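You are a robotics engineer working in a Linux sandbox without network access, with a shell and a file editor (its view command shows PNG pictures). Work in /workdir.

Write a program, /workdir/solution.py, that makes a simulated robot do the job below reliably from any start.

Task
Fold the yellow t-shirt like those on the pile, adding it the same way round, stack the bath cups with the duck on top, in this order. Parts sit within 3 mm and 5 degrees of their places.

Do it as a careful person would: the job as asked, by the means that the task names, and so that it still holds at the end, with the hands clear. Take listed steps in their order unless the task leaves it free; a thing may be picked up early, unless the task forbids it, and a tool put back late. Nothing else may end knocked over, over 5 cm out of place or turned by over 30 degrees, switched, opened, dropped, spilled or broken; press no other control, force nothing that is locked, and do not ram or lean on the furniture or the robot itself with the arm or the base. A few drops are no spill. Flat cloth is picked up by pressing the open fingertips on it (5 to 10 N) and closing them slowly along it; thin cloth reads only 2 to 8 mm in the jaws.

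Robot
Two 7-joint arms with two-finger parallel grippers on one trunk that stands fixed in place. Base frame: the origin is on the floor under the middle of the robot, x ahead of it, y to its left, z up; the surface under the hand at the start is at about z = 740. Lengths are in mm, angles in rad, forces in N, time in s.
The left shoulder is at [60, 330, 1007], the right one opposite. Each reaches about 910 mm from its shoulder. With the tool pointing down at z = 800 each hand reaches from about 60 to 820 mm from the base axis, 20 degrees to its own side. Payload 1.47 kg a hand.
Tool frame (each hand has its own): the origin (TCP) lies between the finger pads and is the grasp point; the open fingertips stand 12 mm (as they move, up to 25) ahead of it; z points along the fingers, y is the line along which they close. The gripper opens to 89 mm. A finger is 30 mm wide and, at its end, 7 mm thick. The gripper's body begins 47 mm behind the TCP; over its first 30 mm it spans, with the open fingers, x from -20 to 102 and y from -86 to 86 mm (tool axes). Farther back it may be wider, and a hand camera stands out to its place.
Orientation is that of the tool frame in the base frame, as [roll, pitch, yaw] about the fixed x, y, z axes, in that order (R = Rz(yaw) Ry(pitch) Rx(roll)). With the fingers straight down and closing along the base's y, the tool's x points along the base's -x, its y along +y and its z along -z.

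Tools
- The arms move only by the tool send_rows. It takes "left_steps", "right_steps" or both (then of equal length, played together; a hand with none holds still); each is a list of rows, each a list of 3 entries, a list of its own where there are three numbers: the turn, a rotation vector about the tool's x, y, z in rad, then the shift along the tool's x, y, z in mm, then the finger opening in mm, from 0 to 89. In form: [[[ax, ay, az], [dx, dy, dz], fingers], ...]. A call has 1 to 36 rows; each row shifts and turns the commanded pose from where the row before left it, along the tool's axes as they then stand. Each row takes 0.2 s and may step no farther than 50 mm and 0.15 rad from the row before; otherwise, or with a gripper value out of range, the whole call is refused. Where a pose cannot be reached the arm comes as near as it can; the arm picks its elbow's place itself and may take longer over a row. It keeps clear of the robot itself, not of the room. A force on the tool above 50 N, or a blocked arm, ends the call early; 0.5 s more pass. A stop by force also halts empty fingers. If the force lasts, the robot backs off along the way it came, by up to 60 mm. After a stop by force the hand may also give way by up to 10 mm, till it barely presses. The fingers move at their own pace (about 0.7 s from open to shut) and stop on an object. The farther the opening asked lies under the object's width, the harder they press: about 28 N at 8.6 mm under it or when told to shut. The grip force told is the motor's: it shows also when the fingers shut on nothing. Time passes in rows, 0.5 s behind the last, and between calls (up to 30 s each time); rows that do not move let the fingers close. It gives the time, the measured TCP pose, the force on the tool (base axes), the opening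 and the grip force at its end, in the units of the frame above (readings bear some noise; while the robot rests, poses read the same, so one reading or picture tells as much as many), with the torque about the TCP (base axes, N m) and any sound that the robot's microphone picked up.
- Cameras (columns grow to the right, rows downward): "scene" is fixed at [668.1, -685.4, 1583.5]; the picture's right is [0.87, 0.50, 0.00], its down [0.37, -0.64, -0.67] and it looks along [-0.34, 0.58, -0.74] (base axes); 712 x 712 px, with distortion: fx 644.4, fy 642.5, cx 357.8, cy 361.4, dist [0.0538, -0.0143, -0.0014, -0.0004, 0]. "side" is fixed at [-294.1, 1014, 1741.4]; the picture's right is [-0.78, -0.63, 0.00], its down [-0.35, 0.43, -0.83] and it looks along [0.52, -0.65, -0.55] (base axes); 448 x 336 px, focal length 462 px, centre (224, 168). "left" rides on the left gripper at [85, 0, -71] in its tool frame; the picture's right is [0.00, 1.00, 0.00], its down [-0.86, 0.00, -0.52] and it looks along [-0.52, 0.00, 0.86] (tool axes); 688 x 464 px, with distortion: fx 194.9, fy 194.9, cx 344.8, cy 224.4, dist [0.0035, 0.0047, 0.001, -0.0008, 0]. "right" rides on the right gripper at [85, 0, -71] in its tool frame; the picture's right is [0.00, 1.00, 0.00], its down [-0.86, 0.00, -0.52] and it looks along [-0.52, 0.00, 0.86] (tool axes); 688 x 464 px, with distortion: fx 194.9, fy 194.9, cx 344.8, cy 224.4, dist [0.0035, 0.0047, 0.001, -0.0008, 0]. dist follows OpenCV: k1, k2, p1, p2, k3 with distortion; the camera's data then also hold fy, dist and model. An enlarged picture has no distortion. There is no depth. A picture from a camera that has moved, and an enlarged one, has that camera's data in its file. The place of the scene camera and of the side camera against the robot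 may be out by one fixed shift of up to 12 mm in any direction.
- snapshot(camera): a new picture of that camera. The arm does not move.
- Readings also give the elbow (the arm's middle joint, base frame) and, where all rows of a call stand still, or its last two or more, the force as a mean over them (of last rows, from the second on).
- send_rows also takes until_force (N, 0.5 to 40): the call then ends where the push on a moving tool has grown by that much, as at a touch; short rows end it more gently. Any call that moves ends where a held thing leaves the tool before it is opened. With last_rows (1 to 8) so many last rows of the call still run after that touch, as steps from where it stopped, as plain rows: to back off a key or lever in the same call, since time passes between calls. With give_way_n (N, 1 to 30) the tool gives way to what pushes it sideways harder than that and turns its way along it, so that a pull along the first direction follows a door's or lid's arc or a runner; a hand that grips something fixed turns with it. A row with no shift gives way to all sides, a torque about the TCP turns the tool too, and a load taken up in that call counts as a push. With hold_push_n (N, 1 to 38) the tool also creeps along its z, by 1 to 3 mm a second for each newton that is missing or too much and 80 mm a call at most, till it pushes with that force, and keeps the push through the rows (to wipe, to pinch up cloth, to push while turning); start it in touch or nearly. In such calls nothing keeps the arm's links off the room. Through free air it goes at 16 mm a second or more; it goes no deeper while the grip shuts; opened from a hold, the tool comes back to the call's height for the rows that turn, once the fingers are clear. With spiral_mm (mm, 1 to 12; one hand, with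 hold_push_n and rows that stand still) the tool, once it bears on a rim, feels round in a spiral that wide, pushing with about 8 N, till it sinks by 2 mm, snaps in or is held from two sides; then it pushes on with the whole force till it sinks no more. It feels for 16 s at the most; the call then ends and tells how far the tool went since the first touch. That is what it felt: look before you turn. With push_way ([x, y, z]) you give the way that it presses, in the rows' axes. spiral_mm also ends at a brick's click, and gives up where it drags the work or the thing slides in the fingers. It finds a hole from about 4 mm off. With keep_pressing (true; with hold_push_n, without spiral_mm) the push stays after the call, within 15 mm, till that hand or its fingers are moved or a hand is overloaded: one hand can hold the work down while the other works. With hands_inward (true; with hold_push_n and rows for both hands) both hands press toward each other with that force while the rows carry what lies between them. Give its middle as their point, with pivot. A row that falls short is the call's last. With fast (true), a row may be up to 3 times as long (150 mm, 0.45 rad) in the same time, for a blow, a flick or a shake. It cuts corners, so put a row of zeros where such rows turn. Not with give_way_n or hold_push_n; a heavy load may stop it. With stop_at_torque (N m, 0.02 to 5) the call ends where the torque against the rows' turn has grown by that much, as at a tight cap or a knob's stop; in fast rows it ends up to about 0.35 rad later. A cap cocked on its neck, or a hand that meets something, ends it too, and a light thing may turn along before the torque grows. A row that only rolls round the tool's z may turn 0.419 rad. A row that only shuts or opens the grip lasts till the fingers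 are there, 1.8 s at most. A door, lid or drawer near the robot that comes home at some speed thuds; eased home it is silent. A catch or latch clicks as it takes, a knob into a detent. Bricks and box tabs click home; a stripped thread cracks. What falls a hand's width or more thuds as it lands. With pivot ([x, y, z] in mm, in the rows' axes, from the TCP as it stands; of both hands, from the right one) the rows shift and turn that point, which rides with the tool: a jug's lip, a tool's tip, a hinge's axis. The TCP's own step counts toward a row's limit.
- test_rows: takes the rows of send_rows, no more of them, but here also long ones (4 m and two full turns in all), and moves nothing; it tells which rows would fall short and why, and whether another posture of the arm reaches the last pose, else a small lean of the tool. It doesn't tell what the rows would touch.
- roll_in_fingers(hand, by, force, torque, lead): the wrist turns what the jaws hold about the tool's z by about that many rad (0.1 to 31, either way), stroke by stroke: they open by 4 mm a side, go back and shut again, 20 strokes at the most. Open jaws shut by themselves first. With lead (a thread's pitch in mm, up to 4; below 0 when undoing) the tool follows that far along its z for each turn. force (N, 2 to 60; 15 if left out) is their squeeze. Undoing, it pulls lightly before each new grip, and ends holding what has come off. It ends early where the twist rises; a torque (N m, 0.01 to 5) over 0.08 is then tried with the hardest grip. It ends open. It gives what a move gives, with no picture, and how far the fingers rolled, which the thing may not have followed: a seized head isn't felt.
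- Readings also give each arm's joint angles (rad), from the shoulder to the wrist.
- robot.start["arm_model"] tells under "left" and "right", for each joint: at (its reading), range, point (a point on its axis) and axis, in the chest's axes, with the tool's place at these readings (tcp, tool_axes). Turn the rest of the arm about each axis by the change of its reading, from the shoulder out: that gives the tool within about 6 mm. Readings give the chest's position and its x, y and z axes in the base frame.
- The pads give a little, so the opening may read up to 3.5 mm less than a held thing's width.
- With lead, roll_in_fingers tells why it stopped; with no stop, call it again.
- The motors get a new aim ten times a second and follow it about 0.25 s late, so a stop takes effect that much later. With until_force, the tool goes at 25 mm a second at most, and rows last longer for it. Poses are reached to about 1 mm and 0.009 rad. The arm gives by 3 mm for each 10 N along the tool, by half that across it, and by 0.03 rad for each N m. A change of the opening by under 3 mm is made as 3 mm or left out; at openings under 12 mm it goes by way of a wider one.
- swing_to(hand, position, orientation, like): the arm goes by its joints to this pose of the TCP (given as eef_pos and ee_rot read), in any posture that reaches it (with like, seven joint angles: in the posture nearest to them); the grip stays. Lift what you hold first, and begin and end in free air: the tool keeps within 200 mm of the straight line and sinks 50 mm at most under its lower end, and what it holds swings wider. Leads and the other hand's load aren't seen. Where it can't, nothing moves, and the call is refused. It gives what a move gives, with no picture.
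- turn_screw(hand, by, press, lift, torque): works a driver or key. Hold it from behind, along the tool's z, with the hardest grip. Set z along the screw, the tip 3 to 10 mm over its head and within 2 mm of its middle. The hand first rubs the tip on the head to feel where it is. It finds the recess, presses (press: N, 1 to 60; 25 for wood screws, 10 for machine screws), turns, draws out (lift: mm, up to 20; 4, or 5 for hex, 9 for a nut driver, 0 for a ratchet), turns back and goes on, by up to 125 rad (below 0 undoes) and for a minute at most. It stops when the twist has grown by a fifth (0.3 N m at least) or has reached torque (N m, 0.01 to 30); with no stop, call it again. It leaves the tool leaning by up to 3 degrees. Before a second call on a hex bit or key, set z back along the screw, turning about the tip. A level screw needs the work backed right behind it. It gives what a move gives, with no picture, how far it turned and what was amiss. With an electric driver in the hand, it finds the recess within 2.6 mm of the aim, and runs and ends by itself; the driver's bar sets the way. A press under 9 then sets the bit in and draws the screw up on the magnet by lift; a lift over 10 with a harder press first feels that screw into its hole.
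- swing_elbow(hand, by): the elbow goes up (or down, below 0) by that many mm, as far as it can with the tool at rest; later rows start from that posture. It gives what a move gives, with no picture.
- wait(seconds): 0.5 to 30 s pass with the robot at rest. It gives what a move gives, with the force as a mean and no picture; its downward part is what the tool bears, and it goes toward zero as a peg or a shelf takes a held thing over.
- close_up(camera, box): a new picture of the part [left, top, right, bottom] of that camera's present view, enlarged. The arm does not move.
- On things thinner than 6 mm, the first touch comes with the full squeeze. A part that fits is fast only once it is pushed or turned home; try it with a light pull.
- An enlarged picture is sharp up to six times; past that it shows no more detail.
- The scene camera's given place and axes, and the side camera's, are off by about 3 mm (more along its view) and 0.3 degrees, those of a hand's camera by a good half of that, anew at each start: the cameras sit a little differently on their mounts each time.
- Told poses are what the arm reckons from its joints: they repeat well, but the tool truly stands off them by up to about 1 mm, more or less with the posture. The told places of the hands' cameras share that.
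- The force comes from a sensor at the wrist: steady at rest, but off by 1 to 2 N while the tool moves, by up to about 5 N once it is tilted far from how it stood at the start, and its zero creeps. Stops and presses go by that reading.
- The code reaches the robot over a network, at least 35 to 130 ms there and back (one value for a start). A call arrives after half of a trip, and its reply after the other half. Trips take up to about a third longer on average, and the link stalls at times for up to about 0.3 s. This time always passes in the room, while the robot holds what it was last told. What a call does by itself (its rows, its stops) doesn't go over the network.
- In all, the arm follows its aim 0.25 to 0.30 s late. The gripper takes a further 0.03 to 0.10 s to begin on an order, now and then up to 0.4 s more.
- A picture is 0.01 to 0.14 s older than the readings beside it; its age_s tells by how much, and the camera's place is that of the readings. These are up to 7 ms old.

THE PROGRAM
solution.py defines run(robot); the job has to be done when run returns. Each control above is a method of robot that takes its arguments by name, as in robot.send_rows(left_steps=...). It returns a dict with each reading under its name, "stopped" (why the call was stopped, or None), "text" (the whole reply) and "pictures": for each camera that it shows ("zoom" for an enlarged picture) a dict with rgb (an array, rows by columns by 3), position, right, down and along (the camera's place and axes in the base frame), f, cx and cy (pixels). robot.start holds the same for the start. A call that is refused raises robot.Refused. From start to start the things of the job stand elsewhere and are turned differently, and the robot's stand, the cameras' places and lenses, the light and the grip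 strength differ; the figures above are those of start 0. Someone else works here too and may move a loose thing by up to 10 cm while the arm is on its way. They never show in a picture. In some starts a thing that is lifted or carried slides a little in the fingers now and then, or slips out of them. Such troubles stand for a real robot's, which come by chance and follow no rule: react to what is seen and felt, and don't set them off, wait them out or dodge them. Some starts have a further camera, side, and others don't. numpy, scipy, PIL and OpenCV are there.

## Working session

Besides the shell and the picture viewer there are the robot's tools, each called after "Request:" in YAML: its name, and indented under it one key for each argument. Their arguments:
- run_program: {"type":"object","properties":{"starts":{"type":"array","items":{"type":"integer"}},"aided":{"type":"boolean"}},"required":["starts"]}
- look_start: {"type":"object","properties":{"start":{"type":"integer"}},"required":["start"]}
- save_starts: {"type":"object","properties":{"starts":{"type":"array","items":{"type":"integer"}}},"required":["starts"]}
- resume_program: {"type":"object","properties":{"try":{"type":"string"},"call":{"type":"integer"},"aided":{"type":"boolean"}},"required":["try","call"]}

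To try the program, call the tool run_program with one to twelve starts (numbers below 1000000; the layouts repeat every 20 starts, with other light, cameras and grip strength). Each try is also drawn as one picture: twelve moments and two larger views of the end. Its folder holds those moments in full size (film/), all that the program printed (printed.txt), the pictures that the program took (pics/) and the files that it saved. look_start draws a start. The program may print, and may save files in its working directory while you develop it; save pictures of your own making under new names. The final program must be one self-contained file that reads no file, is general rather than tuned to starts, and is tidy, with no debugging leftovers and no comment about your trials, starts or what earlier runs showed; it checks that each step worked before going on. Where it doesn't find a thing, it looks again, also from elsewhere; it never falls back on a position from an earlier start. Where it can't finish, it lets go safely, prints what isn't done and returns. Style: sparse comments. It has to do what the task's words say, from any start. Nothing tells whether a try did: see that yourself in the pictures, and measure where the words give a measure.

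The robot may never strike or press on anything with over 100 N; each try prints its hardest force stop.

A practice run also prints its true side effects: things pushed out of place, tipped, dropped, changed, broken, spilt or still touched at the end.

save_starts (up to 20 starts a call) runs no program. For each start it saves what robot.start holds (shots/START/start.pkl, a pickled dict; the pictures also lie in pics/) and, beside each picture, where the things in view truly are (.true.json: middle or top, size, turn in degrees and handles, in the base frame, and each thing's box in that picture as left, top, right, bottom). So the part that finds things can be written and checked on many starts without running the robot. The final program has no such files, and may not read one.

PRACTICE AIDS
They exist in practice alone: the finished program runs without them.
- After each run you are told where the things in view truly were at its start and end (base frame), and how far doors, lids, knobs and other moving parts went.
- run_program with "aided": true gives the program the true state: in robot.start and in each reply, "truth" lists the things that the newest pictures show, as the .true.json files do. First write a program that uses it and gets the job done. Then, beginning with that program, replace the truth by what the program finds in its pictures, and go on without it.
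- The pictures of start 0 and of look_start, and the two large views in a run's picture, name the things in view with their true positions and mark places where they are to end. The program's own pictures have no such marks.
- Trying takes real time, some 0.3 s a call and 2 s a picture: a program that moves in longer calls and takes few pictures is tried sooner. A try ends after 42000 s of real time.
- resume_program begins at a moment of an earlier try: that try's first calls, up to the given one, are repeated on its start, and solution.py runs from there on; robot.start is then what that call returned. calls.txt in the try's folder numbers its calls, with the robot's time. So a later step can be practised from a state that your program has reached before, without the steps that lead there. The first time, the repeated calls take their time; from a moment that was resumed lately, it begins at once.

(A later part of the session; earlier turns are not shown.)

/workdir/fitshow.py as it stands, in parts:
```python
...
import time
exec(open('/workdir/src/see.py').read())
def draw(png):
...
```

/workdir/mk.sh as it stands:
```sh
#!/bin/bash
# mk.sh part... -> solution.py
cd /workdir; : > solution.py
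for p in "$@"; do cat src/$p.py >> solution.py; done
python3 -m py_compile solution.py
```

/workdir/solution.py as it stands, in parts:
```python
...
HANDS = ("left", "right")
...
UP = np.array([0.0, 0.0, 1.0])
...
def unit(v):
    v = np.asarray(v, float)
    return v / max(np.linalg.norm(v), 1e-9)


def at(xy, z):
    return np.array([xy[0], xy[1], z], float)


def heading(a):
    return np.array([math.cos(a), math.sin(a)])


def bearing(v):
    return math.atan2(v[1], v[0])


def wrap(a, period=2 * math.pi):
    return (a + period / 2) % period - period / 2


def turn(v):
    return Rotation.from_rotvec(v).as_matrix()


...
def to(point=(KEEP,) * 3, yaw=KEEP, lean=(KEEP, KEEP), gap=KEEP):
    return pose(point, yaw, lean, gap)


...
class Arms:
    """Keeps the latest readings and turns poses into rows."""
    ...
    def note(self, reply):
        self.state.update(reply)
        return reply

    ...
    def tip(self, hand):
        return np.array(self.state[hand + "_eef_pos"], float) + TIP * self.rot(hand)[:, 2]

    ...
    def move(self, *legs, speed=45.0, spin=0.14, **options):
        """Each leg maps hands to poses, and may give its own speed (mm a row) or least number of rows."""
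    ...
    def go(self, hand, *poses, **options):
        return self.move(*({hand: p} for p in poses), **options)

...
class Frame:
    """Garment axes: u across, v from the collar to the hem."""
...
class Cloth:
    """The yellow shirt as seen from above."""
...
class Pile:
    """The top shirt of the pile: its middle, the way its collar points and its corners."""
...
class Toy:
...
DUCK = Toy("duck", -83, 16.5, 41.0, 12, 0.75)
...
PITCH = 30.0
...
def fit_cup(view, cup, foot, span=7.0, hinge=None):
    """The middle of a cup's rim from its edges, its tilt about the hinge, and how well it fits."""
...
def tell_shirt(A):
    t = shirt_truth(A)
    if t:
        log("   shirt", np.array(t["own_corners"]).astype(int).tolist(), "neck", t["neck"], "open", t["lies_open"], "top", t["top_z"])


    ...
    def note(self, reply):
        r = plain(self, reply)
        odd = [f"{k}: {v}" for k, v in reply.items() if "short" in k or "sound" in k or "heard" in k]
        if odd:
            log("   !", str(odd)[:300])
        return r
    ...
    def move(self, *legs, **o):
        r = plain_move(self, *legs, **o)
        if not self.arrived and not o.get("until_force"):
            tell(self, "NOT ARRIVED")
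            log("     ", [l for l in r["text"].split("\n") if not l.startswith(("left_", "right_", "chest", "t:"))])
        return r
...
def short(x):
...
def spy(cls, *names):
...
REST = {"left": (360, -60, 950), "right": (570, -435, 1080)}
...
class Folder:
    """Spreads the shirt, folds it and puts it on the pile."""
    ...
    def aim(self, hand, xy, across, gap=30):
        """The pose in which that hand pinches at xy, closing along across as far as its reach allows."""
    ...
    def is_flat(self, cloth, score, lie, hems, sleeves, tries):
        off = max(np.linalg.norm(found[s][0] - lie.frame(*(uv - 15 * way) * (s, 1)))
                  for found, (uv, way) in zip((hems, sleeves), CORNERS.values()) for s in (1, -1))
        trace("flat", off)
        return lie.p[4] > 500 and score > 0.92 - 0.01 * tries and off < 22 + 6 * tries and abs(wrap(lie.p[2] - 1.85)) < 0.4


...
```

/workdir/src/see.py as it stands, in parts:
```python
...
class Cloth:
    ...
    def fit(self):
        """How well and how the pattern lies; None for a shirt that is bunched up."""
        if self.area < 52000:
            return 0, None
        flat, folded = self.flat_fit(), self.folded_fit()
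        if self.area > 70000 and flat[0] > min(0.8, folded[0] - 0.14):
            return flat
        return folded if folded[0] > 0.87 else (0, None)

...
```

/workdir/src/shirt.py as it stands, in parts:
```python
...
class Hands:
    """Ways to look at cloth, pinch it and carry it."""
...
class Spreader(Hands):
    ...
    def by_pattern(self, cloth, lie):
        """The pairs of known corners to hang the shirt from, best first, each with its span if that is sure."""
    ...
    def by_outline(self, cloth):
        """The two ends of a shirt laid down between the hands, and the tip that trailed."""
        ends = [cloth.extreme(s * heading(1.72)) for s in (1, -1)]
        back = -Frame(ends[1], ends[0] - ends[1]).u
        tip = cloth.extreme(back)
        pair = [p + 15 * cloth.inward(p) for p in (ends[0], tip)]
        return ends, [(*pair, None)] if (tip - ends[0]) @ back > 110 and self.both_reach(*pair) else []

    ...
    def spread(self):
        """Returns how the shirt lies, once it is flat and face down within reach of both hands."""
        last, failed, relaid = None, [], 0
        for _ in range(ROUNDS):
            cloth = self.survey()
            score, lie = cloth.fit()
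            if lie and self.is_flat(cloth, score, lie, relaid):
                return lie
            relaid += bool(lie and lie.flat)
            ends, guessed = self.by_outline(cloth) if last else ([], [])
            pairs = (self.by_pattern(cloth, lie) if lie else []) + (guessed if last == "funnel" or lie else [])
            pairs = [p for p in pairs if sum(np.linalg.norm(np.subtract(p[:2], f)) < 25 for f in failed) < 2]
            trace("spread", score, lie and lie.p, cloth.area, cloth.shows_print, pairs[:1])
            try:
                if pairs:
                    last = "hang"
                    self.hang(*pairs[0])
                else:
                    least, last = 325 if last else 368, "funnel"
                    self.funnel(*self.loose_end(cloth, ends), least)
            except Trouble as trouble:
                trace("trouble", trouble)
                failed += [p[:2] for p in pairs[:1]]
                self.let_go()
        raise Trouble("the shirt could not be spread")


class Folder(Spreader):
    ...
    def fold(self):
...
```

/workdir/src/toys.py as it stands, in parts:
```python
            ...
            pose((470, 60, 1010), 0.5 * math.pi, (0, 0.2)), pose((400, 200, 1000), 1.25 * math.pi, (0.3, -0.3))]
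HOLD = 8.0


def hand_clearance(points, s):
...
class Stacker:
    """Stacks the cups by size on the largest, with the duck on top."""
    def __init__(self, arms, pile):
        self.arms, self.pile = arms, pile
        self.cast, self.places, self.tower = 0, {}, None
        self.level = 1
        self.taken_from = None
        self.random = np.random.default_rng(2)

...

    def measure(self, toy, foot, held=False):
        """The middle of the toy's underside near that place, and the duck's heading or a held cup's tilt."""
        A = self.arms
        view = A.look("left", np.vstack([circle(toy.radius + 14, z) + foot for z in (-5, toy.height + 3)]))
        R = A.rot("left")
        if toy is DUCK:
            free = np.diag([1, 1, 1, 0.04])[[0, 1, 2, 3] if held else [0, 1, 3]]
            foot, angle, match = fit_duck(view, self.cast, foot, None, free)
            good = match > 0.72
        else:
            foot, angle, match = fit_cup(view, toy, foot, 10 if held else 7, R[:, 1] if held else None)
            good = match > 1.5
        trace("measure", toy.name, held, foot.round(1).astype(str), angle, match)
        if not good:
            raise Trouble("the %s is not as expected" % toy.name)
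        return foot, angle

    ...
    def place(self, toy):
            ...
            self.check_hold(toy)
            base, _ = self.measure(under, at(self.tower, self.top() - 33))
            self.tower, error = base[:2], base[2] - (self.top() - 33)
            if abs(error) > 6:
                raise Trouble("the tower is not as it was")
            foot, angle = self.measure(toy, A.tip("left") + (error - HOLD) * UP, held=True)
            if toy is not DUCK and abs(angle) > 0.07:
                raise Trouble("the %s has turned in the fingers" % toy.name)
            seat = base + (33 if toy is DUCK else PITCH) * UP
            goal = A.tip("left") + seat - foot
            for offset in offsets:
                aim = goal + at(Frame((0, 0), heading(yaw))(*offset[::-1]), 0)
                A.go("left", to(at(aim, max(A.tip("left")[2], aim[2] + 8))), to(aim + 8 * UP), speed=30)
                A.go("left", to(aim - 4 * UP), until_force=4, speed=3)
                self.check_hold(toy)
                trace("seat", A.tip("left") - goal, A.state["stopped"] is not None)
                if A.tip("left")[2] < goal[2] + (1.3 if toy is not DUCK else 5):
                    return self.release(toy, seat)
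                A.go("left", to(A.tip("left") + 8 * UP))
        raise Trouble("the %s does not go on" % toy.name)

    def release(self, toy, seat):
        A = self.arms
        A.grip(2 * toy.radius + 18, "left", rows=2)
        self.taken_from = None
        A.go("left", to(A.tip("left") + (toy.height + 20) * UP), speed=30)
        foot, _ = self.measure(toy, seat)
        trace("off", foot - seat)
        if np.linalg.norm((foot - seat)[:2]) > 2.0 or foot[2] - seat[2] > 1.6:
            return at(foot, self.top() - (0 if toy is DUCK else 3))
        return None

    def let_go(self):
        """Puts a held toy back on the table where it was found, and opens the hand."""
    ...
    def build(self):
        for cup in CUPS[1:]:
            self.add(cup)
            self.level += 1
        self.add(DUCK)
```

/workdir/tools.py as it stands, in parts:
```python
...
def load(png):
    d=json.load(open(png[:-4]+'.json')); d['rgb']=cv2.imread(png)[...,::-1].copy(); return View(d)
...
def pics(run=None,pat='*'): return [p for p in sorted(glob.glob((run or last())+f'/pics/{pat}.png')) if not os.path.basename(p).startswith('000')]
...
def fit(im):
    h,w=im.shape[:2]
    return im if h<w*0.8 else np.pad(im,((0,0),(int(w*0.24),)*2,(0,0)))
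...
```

```bash
cd /workdir; python3 - <<'E'
s=open('src/toys.py').read()
s=s.replace("fit_cup(view, toy, foot, 10 if held else 7, R[:, 1] if held else None)","fit_cup(view, toy, foot, 10 if held else span, R[:, 1] if held else None)")
s=s.replace("def measure(self, toy, foot, held=False):","def measure(self, toy, foot, held=False, span=14):")
s=s.replace("good = match > 1.5","good = match > 1.8")
s=s.replace("foot, _ = self.measure(toy, seat)","foot, _ = self.measure(toy, seat, span=7)")
s=s.replace('''            seat = base + (33 if toy is DUCK else PITCH) * UP
            goal = A.tip("left") + seat - foot
''','''            if self.axis is None or np.linalg.norm(self.axis - self.tower) > 5:
                self.axis = self.tower
            seat = base + (33 if toy is DUCK else PITCH) * UP
            back = self.axis - self.tower
            back = unit(back) * min(np.linalg.norm(back), 1.5 if toy is DUCK else 0.8)
            goal = A.tip("left") + seat - foot + at(back - CAMERA_BIAS * heading(yaw), 0)
''')
s=s.replace("self.cast, self.places, self.tower = 0, {}, None","self.cast, self.places, self.tower, self.axis = 0, {}, None, None")
s=s.replace("HOLD = 8.0\n","HOLD = 8.0\nCAMERA_BIAS = 0.7\n")
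s=s.replace('A.go("left", to(aim - 4 * UP), until_force=4, speed=3)','A.go("left", to(aim - (7 if toy is DUCK else 4) * UP), until_force=4, speed=3)')
s=s.replace("if np.linalg.norm((foot - seat)[:2]) > 2.0 or","if np.linalg.norm((foot - seat)[:2]) > 2.5 or")
open('src/toys.py','w').write(s)
E
cat > src/main.py <<'E'


def face_the_work(arms):
    """Brings the right arm into the posture that leaves its shoulder free to turn."""
    arms.note(arms.robot.swing_to(hand="right", position=[*REST["right"][:2], 1105], orientation=[math.pi, 0, 0],
                                  like=[-1.3, 0.57, 1.55, 1.72, -0.58, 1.44, 0.34]))


def stand_clear(arms):
    arms.move({h: to(at(arms.tip(h), max(arms.tip(h)[2], 1040)), lean=(0, 0)) for h in HANDS})
    arms.move({"left": to((360, 260, 1060)), "right": to(REST["right"])})


def run(robot):
    arms = Arms(robot)
    worker = folder = Folder(arms)
    undone = "the shirt is not folded on the pile and the cups are not stacked"
    try:
        face_the_work(arms)
        folder.fold()
        arms.go("right", to(REST["right"], math.pi))
        worker, undone = Stacker(arms, folder.pile), "the cups and the duck are not all stacked"
        worker.build()
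    except (Trouble, robot.Refused) as trouble:
        print("Not done: %s: %s" % (undone, trouble))
        worker.let_go()
    stand_clear(arms)
E
cat > src/e.py <<'E'


ROUNDS, STAGE, MISSES = 8, 0, 1
spy(Hands, "pinch")
spy(Spreader, "lay_out")
_survey = Hands.survey
def survey(self):
    c = _survey(self)
    tell_shirt(self.arms)
    return c
Hands.survey = survey
E
./mk.sh base arms see toysee dbg shirt toys main e; python3 - <<'E'
import sys; sys.path.insert(0,'/workdir')
import os; os.chdir('/tmp')
exec(open('/workdir/solution.py').read())
from tools import load, pics
import glob
f=Folder.__new__(Folder); f.random=np.random.default_rng(1)
for r in sorted(glob.glob('/workdir/runs/022*')):
    k=int(r.split('start')[1])
    import json
    d=json.load(open(f'/workdir/shots/{k}/pics/000_scene.true.json')); d=d if isinstance(d,list) else d['things']
    t=[t for t in d if 'pink' in t['name']][0]
    P=Pile.__new__(Pile); P.middle=np.array(t['centre'][:2]); P.angle=math.radians(t['yaw']+270); P.frame=Frame(P.middle,heading(P.angle)); f.pile=P
    for p in pics(r,'*zoom'):
        j=json.load(open(p[:-4]+'.json'))
        if j['position'][2]>1100 and abs(j['position'][1]+435)<30:
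            c=Cloth(load(p)); score,lie=c.fit()
            pairs=f.by_pattern(c,lie) if lie else []
            print(k,p[-12:-9],short([score,lie and lie.flat, lie and f.is_flat(c,score,lie,0), pairs[:1], 'G', f.by_outline(c)[1]]))
            for l,rr,w in pairs[:1]:
                a=1.95+wrap(bearing(l-rr)-1.95)
                print('       ',short([f.aim('left',l,a+0.2),f.aim('right',rr,a)]))
E
```

```text
0 006 [0, None, None, [], 'G', []]
0 041 [0, None, None, [], 'G', []]
0 045 [0, None, None, [], 'G', []]
0 048 [0, None, None, [], 'G', []]
0 052 [0, None, None, [], 'G', []]
0 087 [0, None, None, [], 'G', []]
0 108 [0.94, np.False_, False, [[[565, -211], [623, -599], None]], 'G', [[[566, -211], [389, -359], None]]]
        [[567, -214, 740, 1.92, 0.04, -0.12, 30], [623, -599, 740, 1.72, 0.0, 0.0, 30]]
0 116 [0.94, np.False_, False, [[[574, -221], [620, -595], None]], 'G', [[[571, -221], [388, -355], None]]]
        [[576, -226, 740, 1.89, 0.06, -0.18, 30], [620, -595, 740, 1.69, 0.0, 0.0, 30]]
0 128 [0.9, np.True_, np.False_, [[[557, -215], [699, -414], 243]], 'G', [[[558, -215], [345, -513], None]]]
        [[559, -217, 740, 2.39, 0.08, -0.08, 30], [699, -414, 740, 2.19, 0.0, 0.0, 30]]
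0 138 [0.92, np.True_, np.False_, [[[365, -285], [353, -533], 243]], 'G', [[[561, -227], [366, -293], None]]]
        [[365, -285, 740, 1.72, 0.0, 0.0, 30], [353, -533, 740, 1.52, 0.0, 0.0, 30]]
13 006 [0, None, None, [], 'G', []]
13 040 [0, None, None, [], 'G', []]
13 062 [0.95, np.False_, False, [], 'G', [[[552, -269], [412, -552], None]]]
13 095 [0, None, None, [], 'G', []]
13 115 [0, None, None, [], 'G', [[[565, -273], [473, -464], None]]]
13 135 [0, None, None, [], 'G', [[[566, -277], [473, -453], None]]]
13 155 [0.96, np.False_, False, [[[358, -393], [570, -281], 243]], 'G', [[[570, -281], [398, -606], None]]]
        [[366, -396, 740, 2.76, 0.43, -0.17, 30], [570, -281, 740, 3.63, 0.0, 0.0, 30]]
13 166 [0.85, np.True_, np.False_, [[[547, -278], [695, -476], None]], 'G', [[[550, -281], [329, -524], None]]]
        [[553, -283, 740, 2.41, 0.22, -0.2, 30], [695, -476, 740, 2.21, 0.0, 0.0, 30]]
13 193 [0.88, np.False_, False, [], 'G', []]
13 210 [0.91, np.False_, False, [[[574, -277], [379, -403], 243]], 'G', [[[569, -277], [383, -411], None]]]
        [[573, -286, 740, 1.47, -0.05, -0.56, 30], [379, -403, 740, 0.57, 0.0, 0.0, 30]]
13 220 [0.75, np.True_, False, [[[442, -313], [698, -471], None]], 'G', [[[559, -279], [327, -538], None]]]
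        [[447, -315, 740, 2.79, 0.19, -0.07, 30], [698, -471, 740, 2.59, 0.0, 0.0, 30]]
13 249 [0, None, None, [], 'G', []]
13 280 [0, None, None, [], 'G', []]
13 309 [0, None, None, [], 'G', []]
3 006 [0, None, None, [], 'G', []]
3 030 [0.94, np.False_, False, [[[598, -255], [378, -353], 243]], 'G', [[[594, -255], [382, -359], None]]]
        [[597, -264, 740, 1.51, -0.03, -0.56, 30], [378, -353, 740, 0.67, 0.0, 0.0, 30]]
3 043 [0.84, np.True_, np.False_, [[[558, -227], [697, -413], 243]], 'G', [[[556, -229], [325, -485], None]]]
        [[561, -229, 740, 2.41, 0.11, -0.1, 30], [697, -413, 740, 2.21, 0.0, 0.0, 30]]
3 075 [0.92, np.False_, False, [[[597, -225], [389, -352], 243]], 'G', [[[596, -225], [391, -363], None]]]
        [[597, -234, 740, 1.54, -0.01, -0.39, 30], [389, -352, 740, 0.67, 0.0, 0.0, 30]]
3 087 [0.87, np.True_, np.False_, [[[551, -235], [689, -416], 243]], 'G', [[[555, -237], [331, -508], None]]]
        [[554, -238, 740, 2.42, 0.12, -0.11, 30], [689, -416, 740, 2.22, 0.0, 0.0, 30]]
3 098 [0.95, np.True_, False, [[[361, -278], [326, -516], 243]], 'G', [[[572, -230], [361, -281], None]]]
        [[361, -278, 740, 1.63, 0.0, 0.0, 30], [326, -516, 740, 1.43, 0.0, 0.0, 30]]
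3 109 [0.95, np.True_, True, [[[564, -227], [699, -433], 243]], 'G', [[[564, -229], [355, -278], None]]]
        [[567, -230, 740, 2.35, 0.12, -0.12, 30], [699, -433, 740, 2.15, 0.0, 0.0, 30]]
5 006 [0, None, None, [], 'G', []]
5 040 [0.92, np.False_, False, [[[583, -271], [382, -390], 243]], 'G', [[[584, -271], [389, -407], None]]]
        [[582, -280, 740, 1.49, -0.05, -0.57, 30], [382, -390, 740, 0.56, 0.0, 0.0, 30]]
5 052 [0.9, np.True_, False, [[[571, -261], [701, -458], 243]], 'G', [[[567, -263], [333, -556], None]]]
        [[577, -267, 740, 2.36, 0.21, -0.21, 30], [701, -458, 740, 2.16, 0.0, 0.0, 30]]
5 064 [0.93, np.True_, np.False_, [[[358, -295], [326, -527], 243]], 'G', [[[371, -296], [326, -528], None]]]
        [[358, -295, 740, 1.63, 0.0, 0.0, 30], [326, -527, 740, 1.43, 0.0, 0.0, 30]]
```

```bash
cd /workdir; python3 - <<'E'
s=open('src/see.py').read()
s=s.replace("if self.area > 70000 and flat[0] > min(0.8, folded[0] - 0.14):","if self.area > 70000 and flat[0] > 0.8:")
open('src/see.py','w').write(s)
s=open('src/shirt.py').read()
s=s.replace('''            try:
                if pairs:
                    last = "hang"
''','''            try:
                if pairs:
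                    last = "hang"
                    failed += [pairs[0][:2]] * (pairs[0][2] is None)
''')
open('src/shirt.py','w').write(s)
E
./mk.sh base arms see toysee dbg shirt toys main e
```

```text
(no output)
```

Request:
run_program:
  starts: [0,3,5,7,10,11,13,17]
  aided: true

```text
start 0: the program ran to its end; ended at 297 s after 127 calls; force stops 0; side effects: none; picture: runs/025_start0/film.png
truly, at the start (base frame, mm): yellow t-shirt middle [416.0, -413.0, 762.0], its own corners (two of the hem, then the upper outer ends) [[443.0, -366.0, 742.0], [473.0, -426.0, 742.0], [445.0, -461.0, 741.0], [350.0, -334.0, 741.0]], the middle of its top edge [423.0, -442.0, 770.0], 28% lying open; orange bath cup middle [378.0, 224.0, 756.0], turned 90.0 degrees; green bath cup middle [700.0, 110.0, 756.0], turned 119.0 degrees; teal bath cup middle [620.0, 116.0, 756.0], turned 79.0 degrees; blue bath cup middle [422.0, 141.0, 756.0], turned 116.0 degrees; purple bath cup middle [639.0, 215.0, 756.0], turned 89.0 degrees; toy duck middle [564.0, 225.0, 760.0], turned -34.0 degrees; pump spout middle [484.0, 685.0, 751.0], turned 10.0 degrees; pump spout middle [488.0, 603.0, 751.0], turned 25.0 degrees; red square bottle middle [485.0, 525.0, 792.0], turned -87.0 degrees; pump spout middle [478.0, 768.0, 751.0], turned -15.0 degrees; bottle caddy middle [590.0, 710.0, 757.0], turned -90.0 degrees; blue square bottle middle [575.0, 525.0, 792.0], turned -84.0 degrees; folded pink t-shirt middle [453.0, -49.0, 790.0], turned -110.0 degrees; folded cream t-shirt middle [451.0, -65.0, 770.0], turned -108.0 degrees; screw collar middle [474.0, 848.0, 748.0], turned 90.0 degrees
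truly, at the end (base frame, mm): yellow t-shirt middle [538.0, -421.0, 748.0], its own corners (two of the hem, then the upper outer ends) [[370.0, -332.0, 752.0], [400.0, -565.0, 749.0], [633.0, -596.0, 742.0], [584.0, -213.0, 752.0]], the middle of its top edge [548.0, -415.0, 742.0], 68% lying open; orange bath cup middle [378.0, 224.0, 756.0], turned 90.0 degrees; green bath cup middle [700.0, 110.0, 756.0], turned 119.0 degrees; teal bath cup middle [620.0, 116.0, 756.0], turned 79.0 degrees; blue bath cup middle [422.0, 141.0, 756.0], turned 116.0 degrees; purple bath cup middle [639.0, 215.0, 756.0], turned 89.0 degrees; toy duck middle [564.0, 225.0, 760.0], turned -34.0 degrees; red bath cup middle [500.0, 130.0, 756.0], turned 90.0 degrees; red square bottle middle [485.0, 525.0, 792.0], turned -87.0 degrees; folded pink t-shirt middle [453.0, -49.0, 790.0], turned -110.0 degrees
Not done: the shirt is not folded on the pile and the cups are not stacked: the shirt could not be spread

start 3: the program ran to its end; ended at 354 s after 149 calls; force stops 0; side effects: none; picture: runs/025_start3/film.png
truly, at the start (base frame, mm): yellow t-shirt middle [412.0, -392.0, 773.0], its own corners (two of the hem, then the upper outer ends) [[467.0, -362.0, 742.0], [420.0, -375.0, 742.0], [335.0, -342.0, 744.0], [445.0, -494.0, 741.0]], the middle of its top edge [334.0, -435.0, 750.0], 24% lying open; orange bath cup middle [359.0, 221.0, 756.0], turned 93.0 degrees; green bath cup middle [628.0, 88.0, 756.0], turned 115.0 degrees; teal bath cup middle [581.0, 168.0, 756.0], turned 91.0 degrees; blue bath cup middle [407.0, 0.0, 756.0], turned 62.0 degrees; purple bath cup middle [688.0, 217.0, 756.0], turned 122.0 degrees; toy duck middle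 [465.0, 208.0, 760.0], turned -59.0 degrees; red bath cup middle [500.0, 130.0, 756.0], turned 90.0 degrees; folded pink t-shirt middle [580.0, -60.0, 790.0], turned -100.0 degrees; folded cream t-shirt middle [580.0, -75.0, 770.0], turned -99.0 degrees; folded blue t-shirt middle [586.0, -71.0, 750.0], turned -102.0 degrees; red square bottle middle [485.0, 525.0, 792.0], turned -87.0 degrees
truly, at the end (base frame, mm): yellow t-shirt middle [509.0, -374.0, 747.0], its own corners (two of the hem, then the upper outer ends) [[454.0, -207.0, 755.0], [511.0, -208.0, 765.0], [470.0, -457.0, 758.0], [567.0, -438.0, 758.0]], the middle of its top edge [547.0, -529.0, 742.0], 50% lying open; orange bath cup middle [359.0, 221.0, 756.0], turned 93.0 degrees; green bath cup middle [628.0, 88.0, 756.0], turned 115.0 degrees; teal bath cup middle [581.0, 168.0, 756.0], turned 91.0 degrees; blue bath cup middle [407.0, 0.0, 756.0], turned 62.0 degrees; purple bath cup middle [688.0, 217.0, 756.0], turned 122.0 degrees; toy duck middle [465.0, 208.0, 760.0], turned -59.0 degrees; red bath cup middle [500.0, 130.0, 756.0], turned 90.0 degrees; red square bottle middle [485.0, 525.0, 792.0], turned -87.0 degrees
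Not done: the shirt is not folded on the pile and the cups are not stacked: a fold has gone wrong

start 5: the program ran to its end; ended at 259 s after 96 calls; force stops 0; side effects: none; picture: runs/025_start5/film.png
truly, at the start (base frame, mm): yellow t-shirt middle [424.0, -397.0, 762.0], its own corners (two of the hem, then the upper outer ends) [[397.0, -444.0, 742.0], [367.0, -384.0, 742.0], [395.0, -349.0, 741.0], [491.0, -475.0, 741.0]], the middle of its top edge [417.0, -368.0, 770.0], 28% lying open; orange bath cup middle [377.0, 227.0, 756.0], turned 95.0 degrees; green bath cup middle [631.0, 156.0, 756.0], turned 115.0 degrees; teal bath cup middle [535.0, 222.0, 756.0], turned 95.0 degrees; blue bath cup middle [409.0, 121.0, 756.0], turned 70.0 degrees; purple bath cup middle [738.0, 130.0, 756.0], turned 113.0 degrees; toy duck middle [464.0, 231.0, 760.0], turned -61.0 degrees; red bath cup middle [500.0, 130.0, 756.0], turned 90.0 degrees; folded pink t-shirt middle [608.0, -113.0, 790.0], turned -109.0 degrees; folded cream t-shirt middle [607.0, -129.0, 770.0], turned -108.0 degrees; folded blue t-shirt middle [614.0, -125.0, 750.0], turned -110.0 degrees; red square bottle middle [485.0, 525.0, 792.0], turned -87.0 degrees; blue square bottle middle [575.0, 525.0, 792.0], turned -84.0 degrees
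truly, at the end (base frame, mm): yellow t-shirt middle [519.0, -422.0, 743.0], its own corners (two of the hem, then the upper outer ends) [[360.0, -274.0, 742.0], [587.0, -239.0, 757.0], [726.0, -462.0, 752.0], [331.0, -544.0, 743.0]], the middle of its top edge [550.0, -572.0, 742.0], 98% lying open; orange bath cup middle [377.0, 227.0, 756.0], turned 95.0 degrees; green bath cup middle [631.0, 156.0, 756.0], turned 115.0 degrees; teal bath cup middle [535.0, 222.0, 756.0], turned 95.0 degrees; blue bath cup middle [409.0, 121.0, 756.0], turned 70.0 degrees; purple bath cup middle [738.0, 130.0, 756.0], turned 113.0 degrees; toy duck middle [464.0, 231.0, 760.0], turned -61.0 degrees; red bath cup middle [500.0, 130.0, 756.0], turned 90.0 degrees; red square bottle middle [485.0, 525.0, 792.0], turned -87.0 degrees
Not done: the shirt is not folded on the pile and the cups are not stacked: the shirt could not be spread

start 7: the program ran to its end; ended at 211 s after 112 calls; force stops 0; side effects: none; picture: runs/025_start7/film.png
truly, at the start (base frame, mm): yellow t-shirt middle [416.0, -413.0, 762.0], its own corners (two of the hem, then the upper outer ends) [[443.0, -366.0, 742.0], [473.0, -426.0, 742.0], [445.0, -461.0, 741.0], [350.0, -335.0, 741.0]], the middle of its top edge [423.0, -442.0, 770.0], 28% lying open; orange bath cup middle [362.0, 230.0, 756.0], turned 77.0 degrees; green bath cup middle [700.0, 58.0, 756.0], turned 115.0 degrees; teal bath cup middle [660.0, 145.0, 756.0], turned 56.0 degrees; blue bath cup middle [400.0, 129.0, 756.0], turned 122.0 degrees; purple bath cup middle [762.0, 142.0, 756.0], turned 81.0 degrees; toy duck middle [508.0, 230.0, 760.0], turned -73.0 degrees; red bath cup middle [500.0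, 130.0, 756.0], turned 90.0 degrees; folded pink t-shirt middle [507.0, -108.0, 790.0], turned -98.0 degrees; folded cream t-shirt middle [508.0, -121.0, 770.0], turned -97.0 degrees; folded blue t-shirt middle [514.0, -117.0, 750.0], turned -100.0 degrees
truly, at the end (base frame, mm): yellow t-shirt middle [470.0, -528.0, 752.0], its own corners (two of the hem, then the upper outer ends) [[399.0, -368.0, 754.0], [500.0, -488.0, 774.0], [477.0, -718.0, 765.0], [419.0, -371.0, 743.0]], the middle of its top edge [510.0, -521.0, 769.0], 37% lying open; orange bath cup middle [362.0, 230.0, 756.0], turned 77.0 degrees; green bath cup middle [700.0, 58.0, 756.0], turned 115.0 degrees; teal bath cup middle [660.0, 145.0, 756.0], turned 56.0 degrees; blue bath cup middle [400.0, 129.0, 756.0], turned 122.0 degrees; purple bath cup middle [762.0, 142.0, 756.0], turned 81.0 degrees; toy duck middle [508.0, 230.0, 760.0], turned -73.0 degrees; red bath cup middle [500.0, 130.0, 756.0], turned 90.0 degrees; red square bottle middle [485.0, 525.0, 792.0], turned -87.0 degrees
Not done: the shirt is not folded on the pile and the cups are not stacked: the shirt could not be spread

start 10: the program ran to its end; ended at 366 s after 155 calls; force stops 0; side effects: none; picture: runs/025_start10/film.png
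truly, at the start (base frame, mm): yellow t-shirt middle [416.0, -413.0, 762.0], its own corners (two of the hem, then the upper outer ends) [[443.0, -366.0, 742.0], [473.0, -426.0, 742.0], [445.0, -461.0, 741.0], [350.0, -334.0, 741.0]], the middle of its top edge [423.0, -442.0, 770.0], 28% lying open; orange bath cup middle [351.0, 214.0, 756.0], turned 96.0 degrees; green bath cup middle [759.0, 122.0, 756.0], turned 88.0 degrees; teal bath cup middle [625.0, 151.0, 756.0], turned 63.0 degrees; blue bath cup middle [391.0, 25.0, 756.0], turned 72.0 degrees; purple bath cup middle [611.0, 245.0, 756.0], turned 89.0 degrees; toy duck middle [506.0, 208.0, 760.0], turned -74.0 degrees; red bath cup middle [500.0, 130.0, 756.0], turned 90.0 degrees; folded pink t-shirt middle [622.0, -58.0, 790.0], turned -129.0 degrees; folded cream t-shirt middle [617.0, -63.0, 770.0], turned -128.0 degrees; folded blue t-shirt middle [625.0, -61.0, 750.0], turned -131.0 degrees; red square bottle middle [485.0, 525.0, 792.0], turned -87.0 degrees
truly, at the end (base frame, mm): yellow t-shirt middle [531.0, -397.0, 746.0], its own corners (two of the hem, then the upper outer ends) [[363.0, -281.0, 742.0], [382.0, -540.0, 749.0], [611.0, -589.0, 751.0], [600.0, -196.0, 752.0]], the middle of its top edge [537.0, -390.0, 746.0], 73% lying open; orange bath cup middle [351.0, 214.0, 756.0], turned 96.0 degrees; green bath cup middle [759.0, 122.0, 756.0], turned 88.0 degrees; teal bath cup middle [625.0, 151.0, 756.0], turned 63.0 degrees; blue bath cup middle [391.0, 25.0, 756.0], turned 72.0 degrees; purple bath cup middle [611.0, 245.0, 756.0], turned 89.0 degrees; toy duck middle [506.0, 208.0, 760.0], turned -74.0 degrees; red bath cup middle [500.0, 130.0, 756.0], turned 90.0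 degrees; red square bottle middle [485.0, 525.0, 792.0], turned -87.0 degrees
Not done: the shirt is not folded on the pile and the cups are not stacked: the shirt could not be spread

start 11: the program ran to its end; ended at 499 s after 251 calls; force stops 0; side effects: none; picture: runs/025_start11/film.png
truly, at the start (base frame, mm): yellow t-shirt middle [412.0, -392.0, 773.0], its own corners (two of the hem, then the upper outer ends) [[467.0, -362.0, 742.0], [420.0, -375.0, 742.0], [335.0, -342.0, 744.0], [445.0, -494.0, 741.0]], the middle of its top edge [334.0, -435.0, 750.0], 24% lying open; orange bath cup middle [364.0, 208.0, 756.0], turned 72.0 degrees; green bath cup middle [740.0, 58.0, 756.0], turned 74.0 degrees; teal bath cup middle [661.0, 102.0, 756.0], turned 116.0 degrees; blue bath cup middle [361.0, 62.0, 756.0], turned 74.0 degrees; purple bath cup middle [684.0, 219.0, 756.0], turned 127.0 degrees; toy duck middle [483.0, 220.0, 760.0], turned -49.0 degrees; red bath cup middle [500.0, 130.0, 756.0], turned 90.0 degrees; folded pink t-shirt middle [629.0, -114.0, 790.0], turned -54.0 degrees; folded cream t-shirt middle [633.0, -121.0, 770.0], turned -53.0 degrees; folded blue t-shirt middle [634.0, -113.0, 750.0], turned -56.0 degrees; red square bottle middle [485.0, 525.0, 792.0], turned -87.0 degrees
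truly, at the end (base frame, mm): yellow t-shirt middle [622.0, -118.0, 811.0], its own corners (two of the hem, then the upper outer ends) [[608.0, -29.0, 801.0], [706.0, -124.0, 803.0], [629.0, -56.0, 815.0], [668.0, -129.0, 807.0]], the middle of its top edge [718.0, -76.0, 799.0], 32% lying open; orange bath cup middle [500.0, 130.0, 786.0], turned 41.0 degrees; green bath cup middle [500.0, 131.0, 816.0], turned 28.0 degrees; teal bath cup middle [500.0, 130.0, 846.0], turned 99.0 degrees; blue bath cup middle [500.0, 131.0, 876.0], turned 64.0 degrees; purple bath cup middle [500.0, 131.0, 906.0], turned 84.0 degrees; toy duck middle [501.0, 130.0, 943.0], turned -145.0 degrees; red bath cup middle [500.0, 130.0, 756.0], turned 90.0 degrees; red square bottle middle [485.0, 525.0, 792.0], turned -87.0 degrees

start 13: the program ran to its end; ended at 378 s after 168 calls; force stops 0; side effects: none; picture: runs/025_start13/film.png
truly, at the start (base frame, mm): yellow t-shirt middle [428.0, -417.0, 773.0], its own corners (two of the hem, then the upper outer ends) [[373.0, -448.0, 742.0], [420.0, -435.0, 742.0], [505.0, -468.0, 744.0], [396.0, -316.0, 741.0]], the middle of its top edge [506.0, -375.0, 750.0], 24% lying open; orange bath cup middle [365.0, 206.0, 756.0], turned 76.0 degrees; green bath cup middle [593.0, 29.0, 756.0], turned 89.0 degrees; teal bath cup middle [562.0, 226.0, 756.0], turned 74.0 degrees; blue bath cup middle [375.0, 56.0, 756.0], turned 87.0 degrees; purple bath cup middle [674.0, 176.0, 756.0], turned 99.0 degrees; toy duck middle [479.0, 216.0, 760.0], turned -55.0 degrees; folded pink t-shirt middle [603.0, -121.0, 790.0], turned -105.0 degrees; folded cream t-shirt middle [602.0, -138.0, 770.0], turned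 -104.0 degrees; red bath cup middle [500.0, 130.0, 756.0], turned 90.0 degrees; folded blue t-shirt middle [608.0, -133.0, 750.0], turned -107.0 degrees
truly, at the end (base frame, mm): yellow t-shirt middle [478.0, -543.0, 757.0], its own corners (two of the hem, then the upper outer ends) [[482.0, -537.0, 742.0], [499.0, -712.0, 746.0], [502.0, -694.0, 758.0], [461.0, -332.0, 743.0]], the middle of its top edge [475.0, -524.0, 746.0], 35% lying open; orange bath cup middle [365.0, 206.0, 756.0], turned 76.0 degrees; green bath cup middle [593.0, 29.0, 756.0], turned 89.0 degrees; teal bath cup middle [562.0, 226.0, 756.0], turned 74.0 degrees; blue bath cup middle [375.0, 56.0, 756.0], turned 87.0 degrees; purple bath cup middle [674.0, 176.0, 756.0], turned 99.0 degrees; toy duck middle [479.0, 216.0, 760.0], turned -55.0 degrees; red bath cup middle [500.0, 130.0, 756.0], turned 90.0 degrees; red square bottle middle [485.0, 525.0, 792.0], turned -87.0 degrees; folded pink t-shirt middle [603.0, -121.0, 790.0], turned -105.0 degrees
Not done: the shirt is not folded on the pile and the cups are not stacked: the shirt could not be spread

start 17: the program ran to its end; ended at 388 s after 174 calls; force stops 0; side effects: none; picture: runs/025_start17/film.png
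truly, at the start (base frame, mm): yellow t-shirt middle [428.0, -417.0, 773.0], its own corners (two of the hem, then the upper outer ends) [[373.0, -448.0, 742.0], [420.0, -435.0, 742.0], [505.0, -468.0, 744.0], [396.0, -316.0, 741.0]], the middle of its top edge [506.0, -375.0, 750.0], 24% lying open; orange bath cup middle [351.0, 202.0, 756.0], turned 92.0 degrees; green bath cup middle [699.0, 92.0, 756.0], turned 90.0 degrees; teal bath cup middle [575.0, 125.0, 756.0], turned 82.0 degrees; blue bath cup middle [358.0, 88.0, 756.0], turned 109.0 degrees; purple bath cup middle [647.0, 216.0, 756.0], turned 111.0 degrees; toy duck middle [511.0, 235.0, 760.0], turned -69.0 degrees; folded pink t-shirt middle [484.0, -69.0, 790.0], turned -112.0 degrees; folded cream t-shirt middle [482.0, -84.0, 770.0], turned -111.0 degrees; folded blue t-shirt middle [489.0, -79.0, 750.0], turned -113.0 degrees; red square bottle middle [485.0, 525.0, 792.0], turned -87.0 degrees; pump spout middle [484.0, 685.0, 751.0], turned 10.0 degrees; pump spout middle [488.0, 603.0, 751.0], turned 25.0 degrees; blue square bottle middle [575.0, 525.0, 792.0], turned -84.0 degrees; pump spout middle [478.0, 768.0, 751.0], turned -15.0 degrees; bottle caddy middle [590.0, 710.0, 757.0], turned -90.0 degrees
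truly, at the end (base frame, mm): yellow t-shirt middle [503.0, -469.0, 767.0], its own corners (two of the hem, then the upper outer ends) [[560.0, -442.0, 745.0], [467.0, -544.0, 742.0], [432.0, -490.0, 748.0], [497.0, -408.0, 789.0]], the middle of its top edge [484.0, -517.0, 780.0], 22% lying open; orange bath cup middle [351.0, 202.0, 756.0], turned 92.0 degrees; green bath cup middle [699.0, 92.0, 756.0], turned 90.0 degrees; teal bath cup middle [575.0, 125.0, 756.0], turned 82.0 degrees; blue bath cup middle [358.0, 88.0, 756.0], turned 109.0 degrees; purple bath cup middle [647.0, 216.0, 756.0], turned 111.0 degrees; toy duck middle [511.0, 235.0, 760.0], turned -69.0 degrees; red bath cup middle [500.0, 130.0, 756.0], turned 90.0 degrees; red square bottle middle [485.0, 525.0, 792.0], turned -87.0 degrees
Not done: the shirt is not folded on the pile and the cups are not stacked: the shirt could not be spread
```

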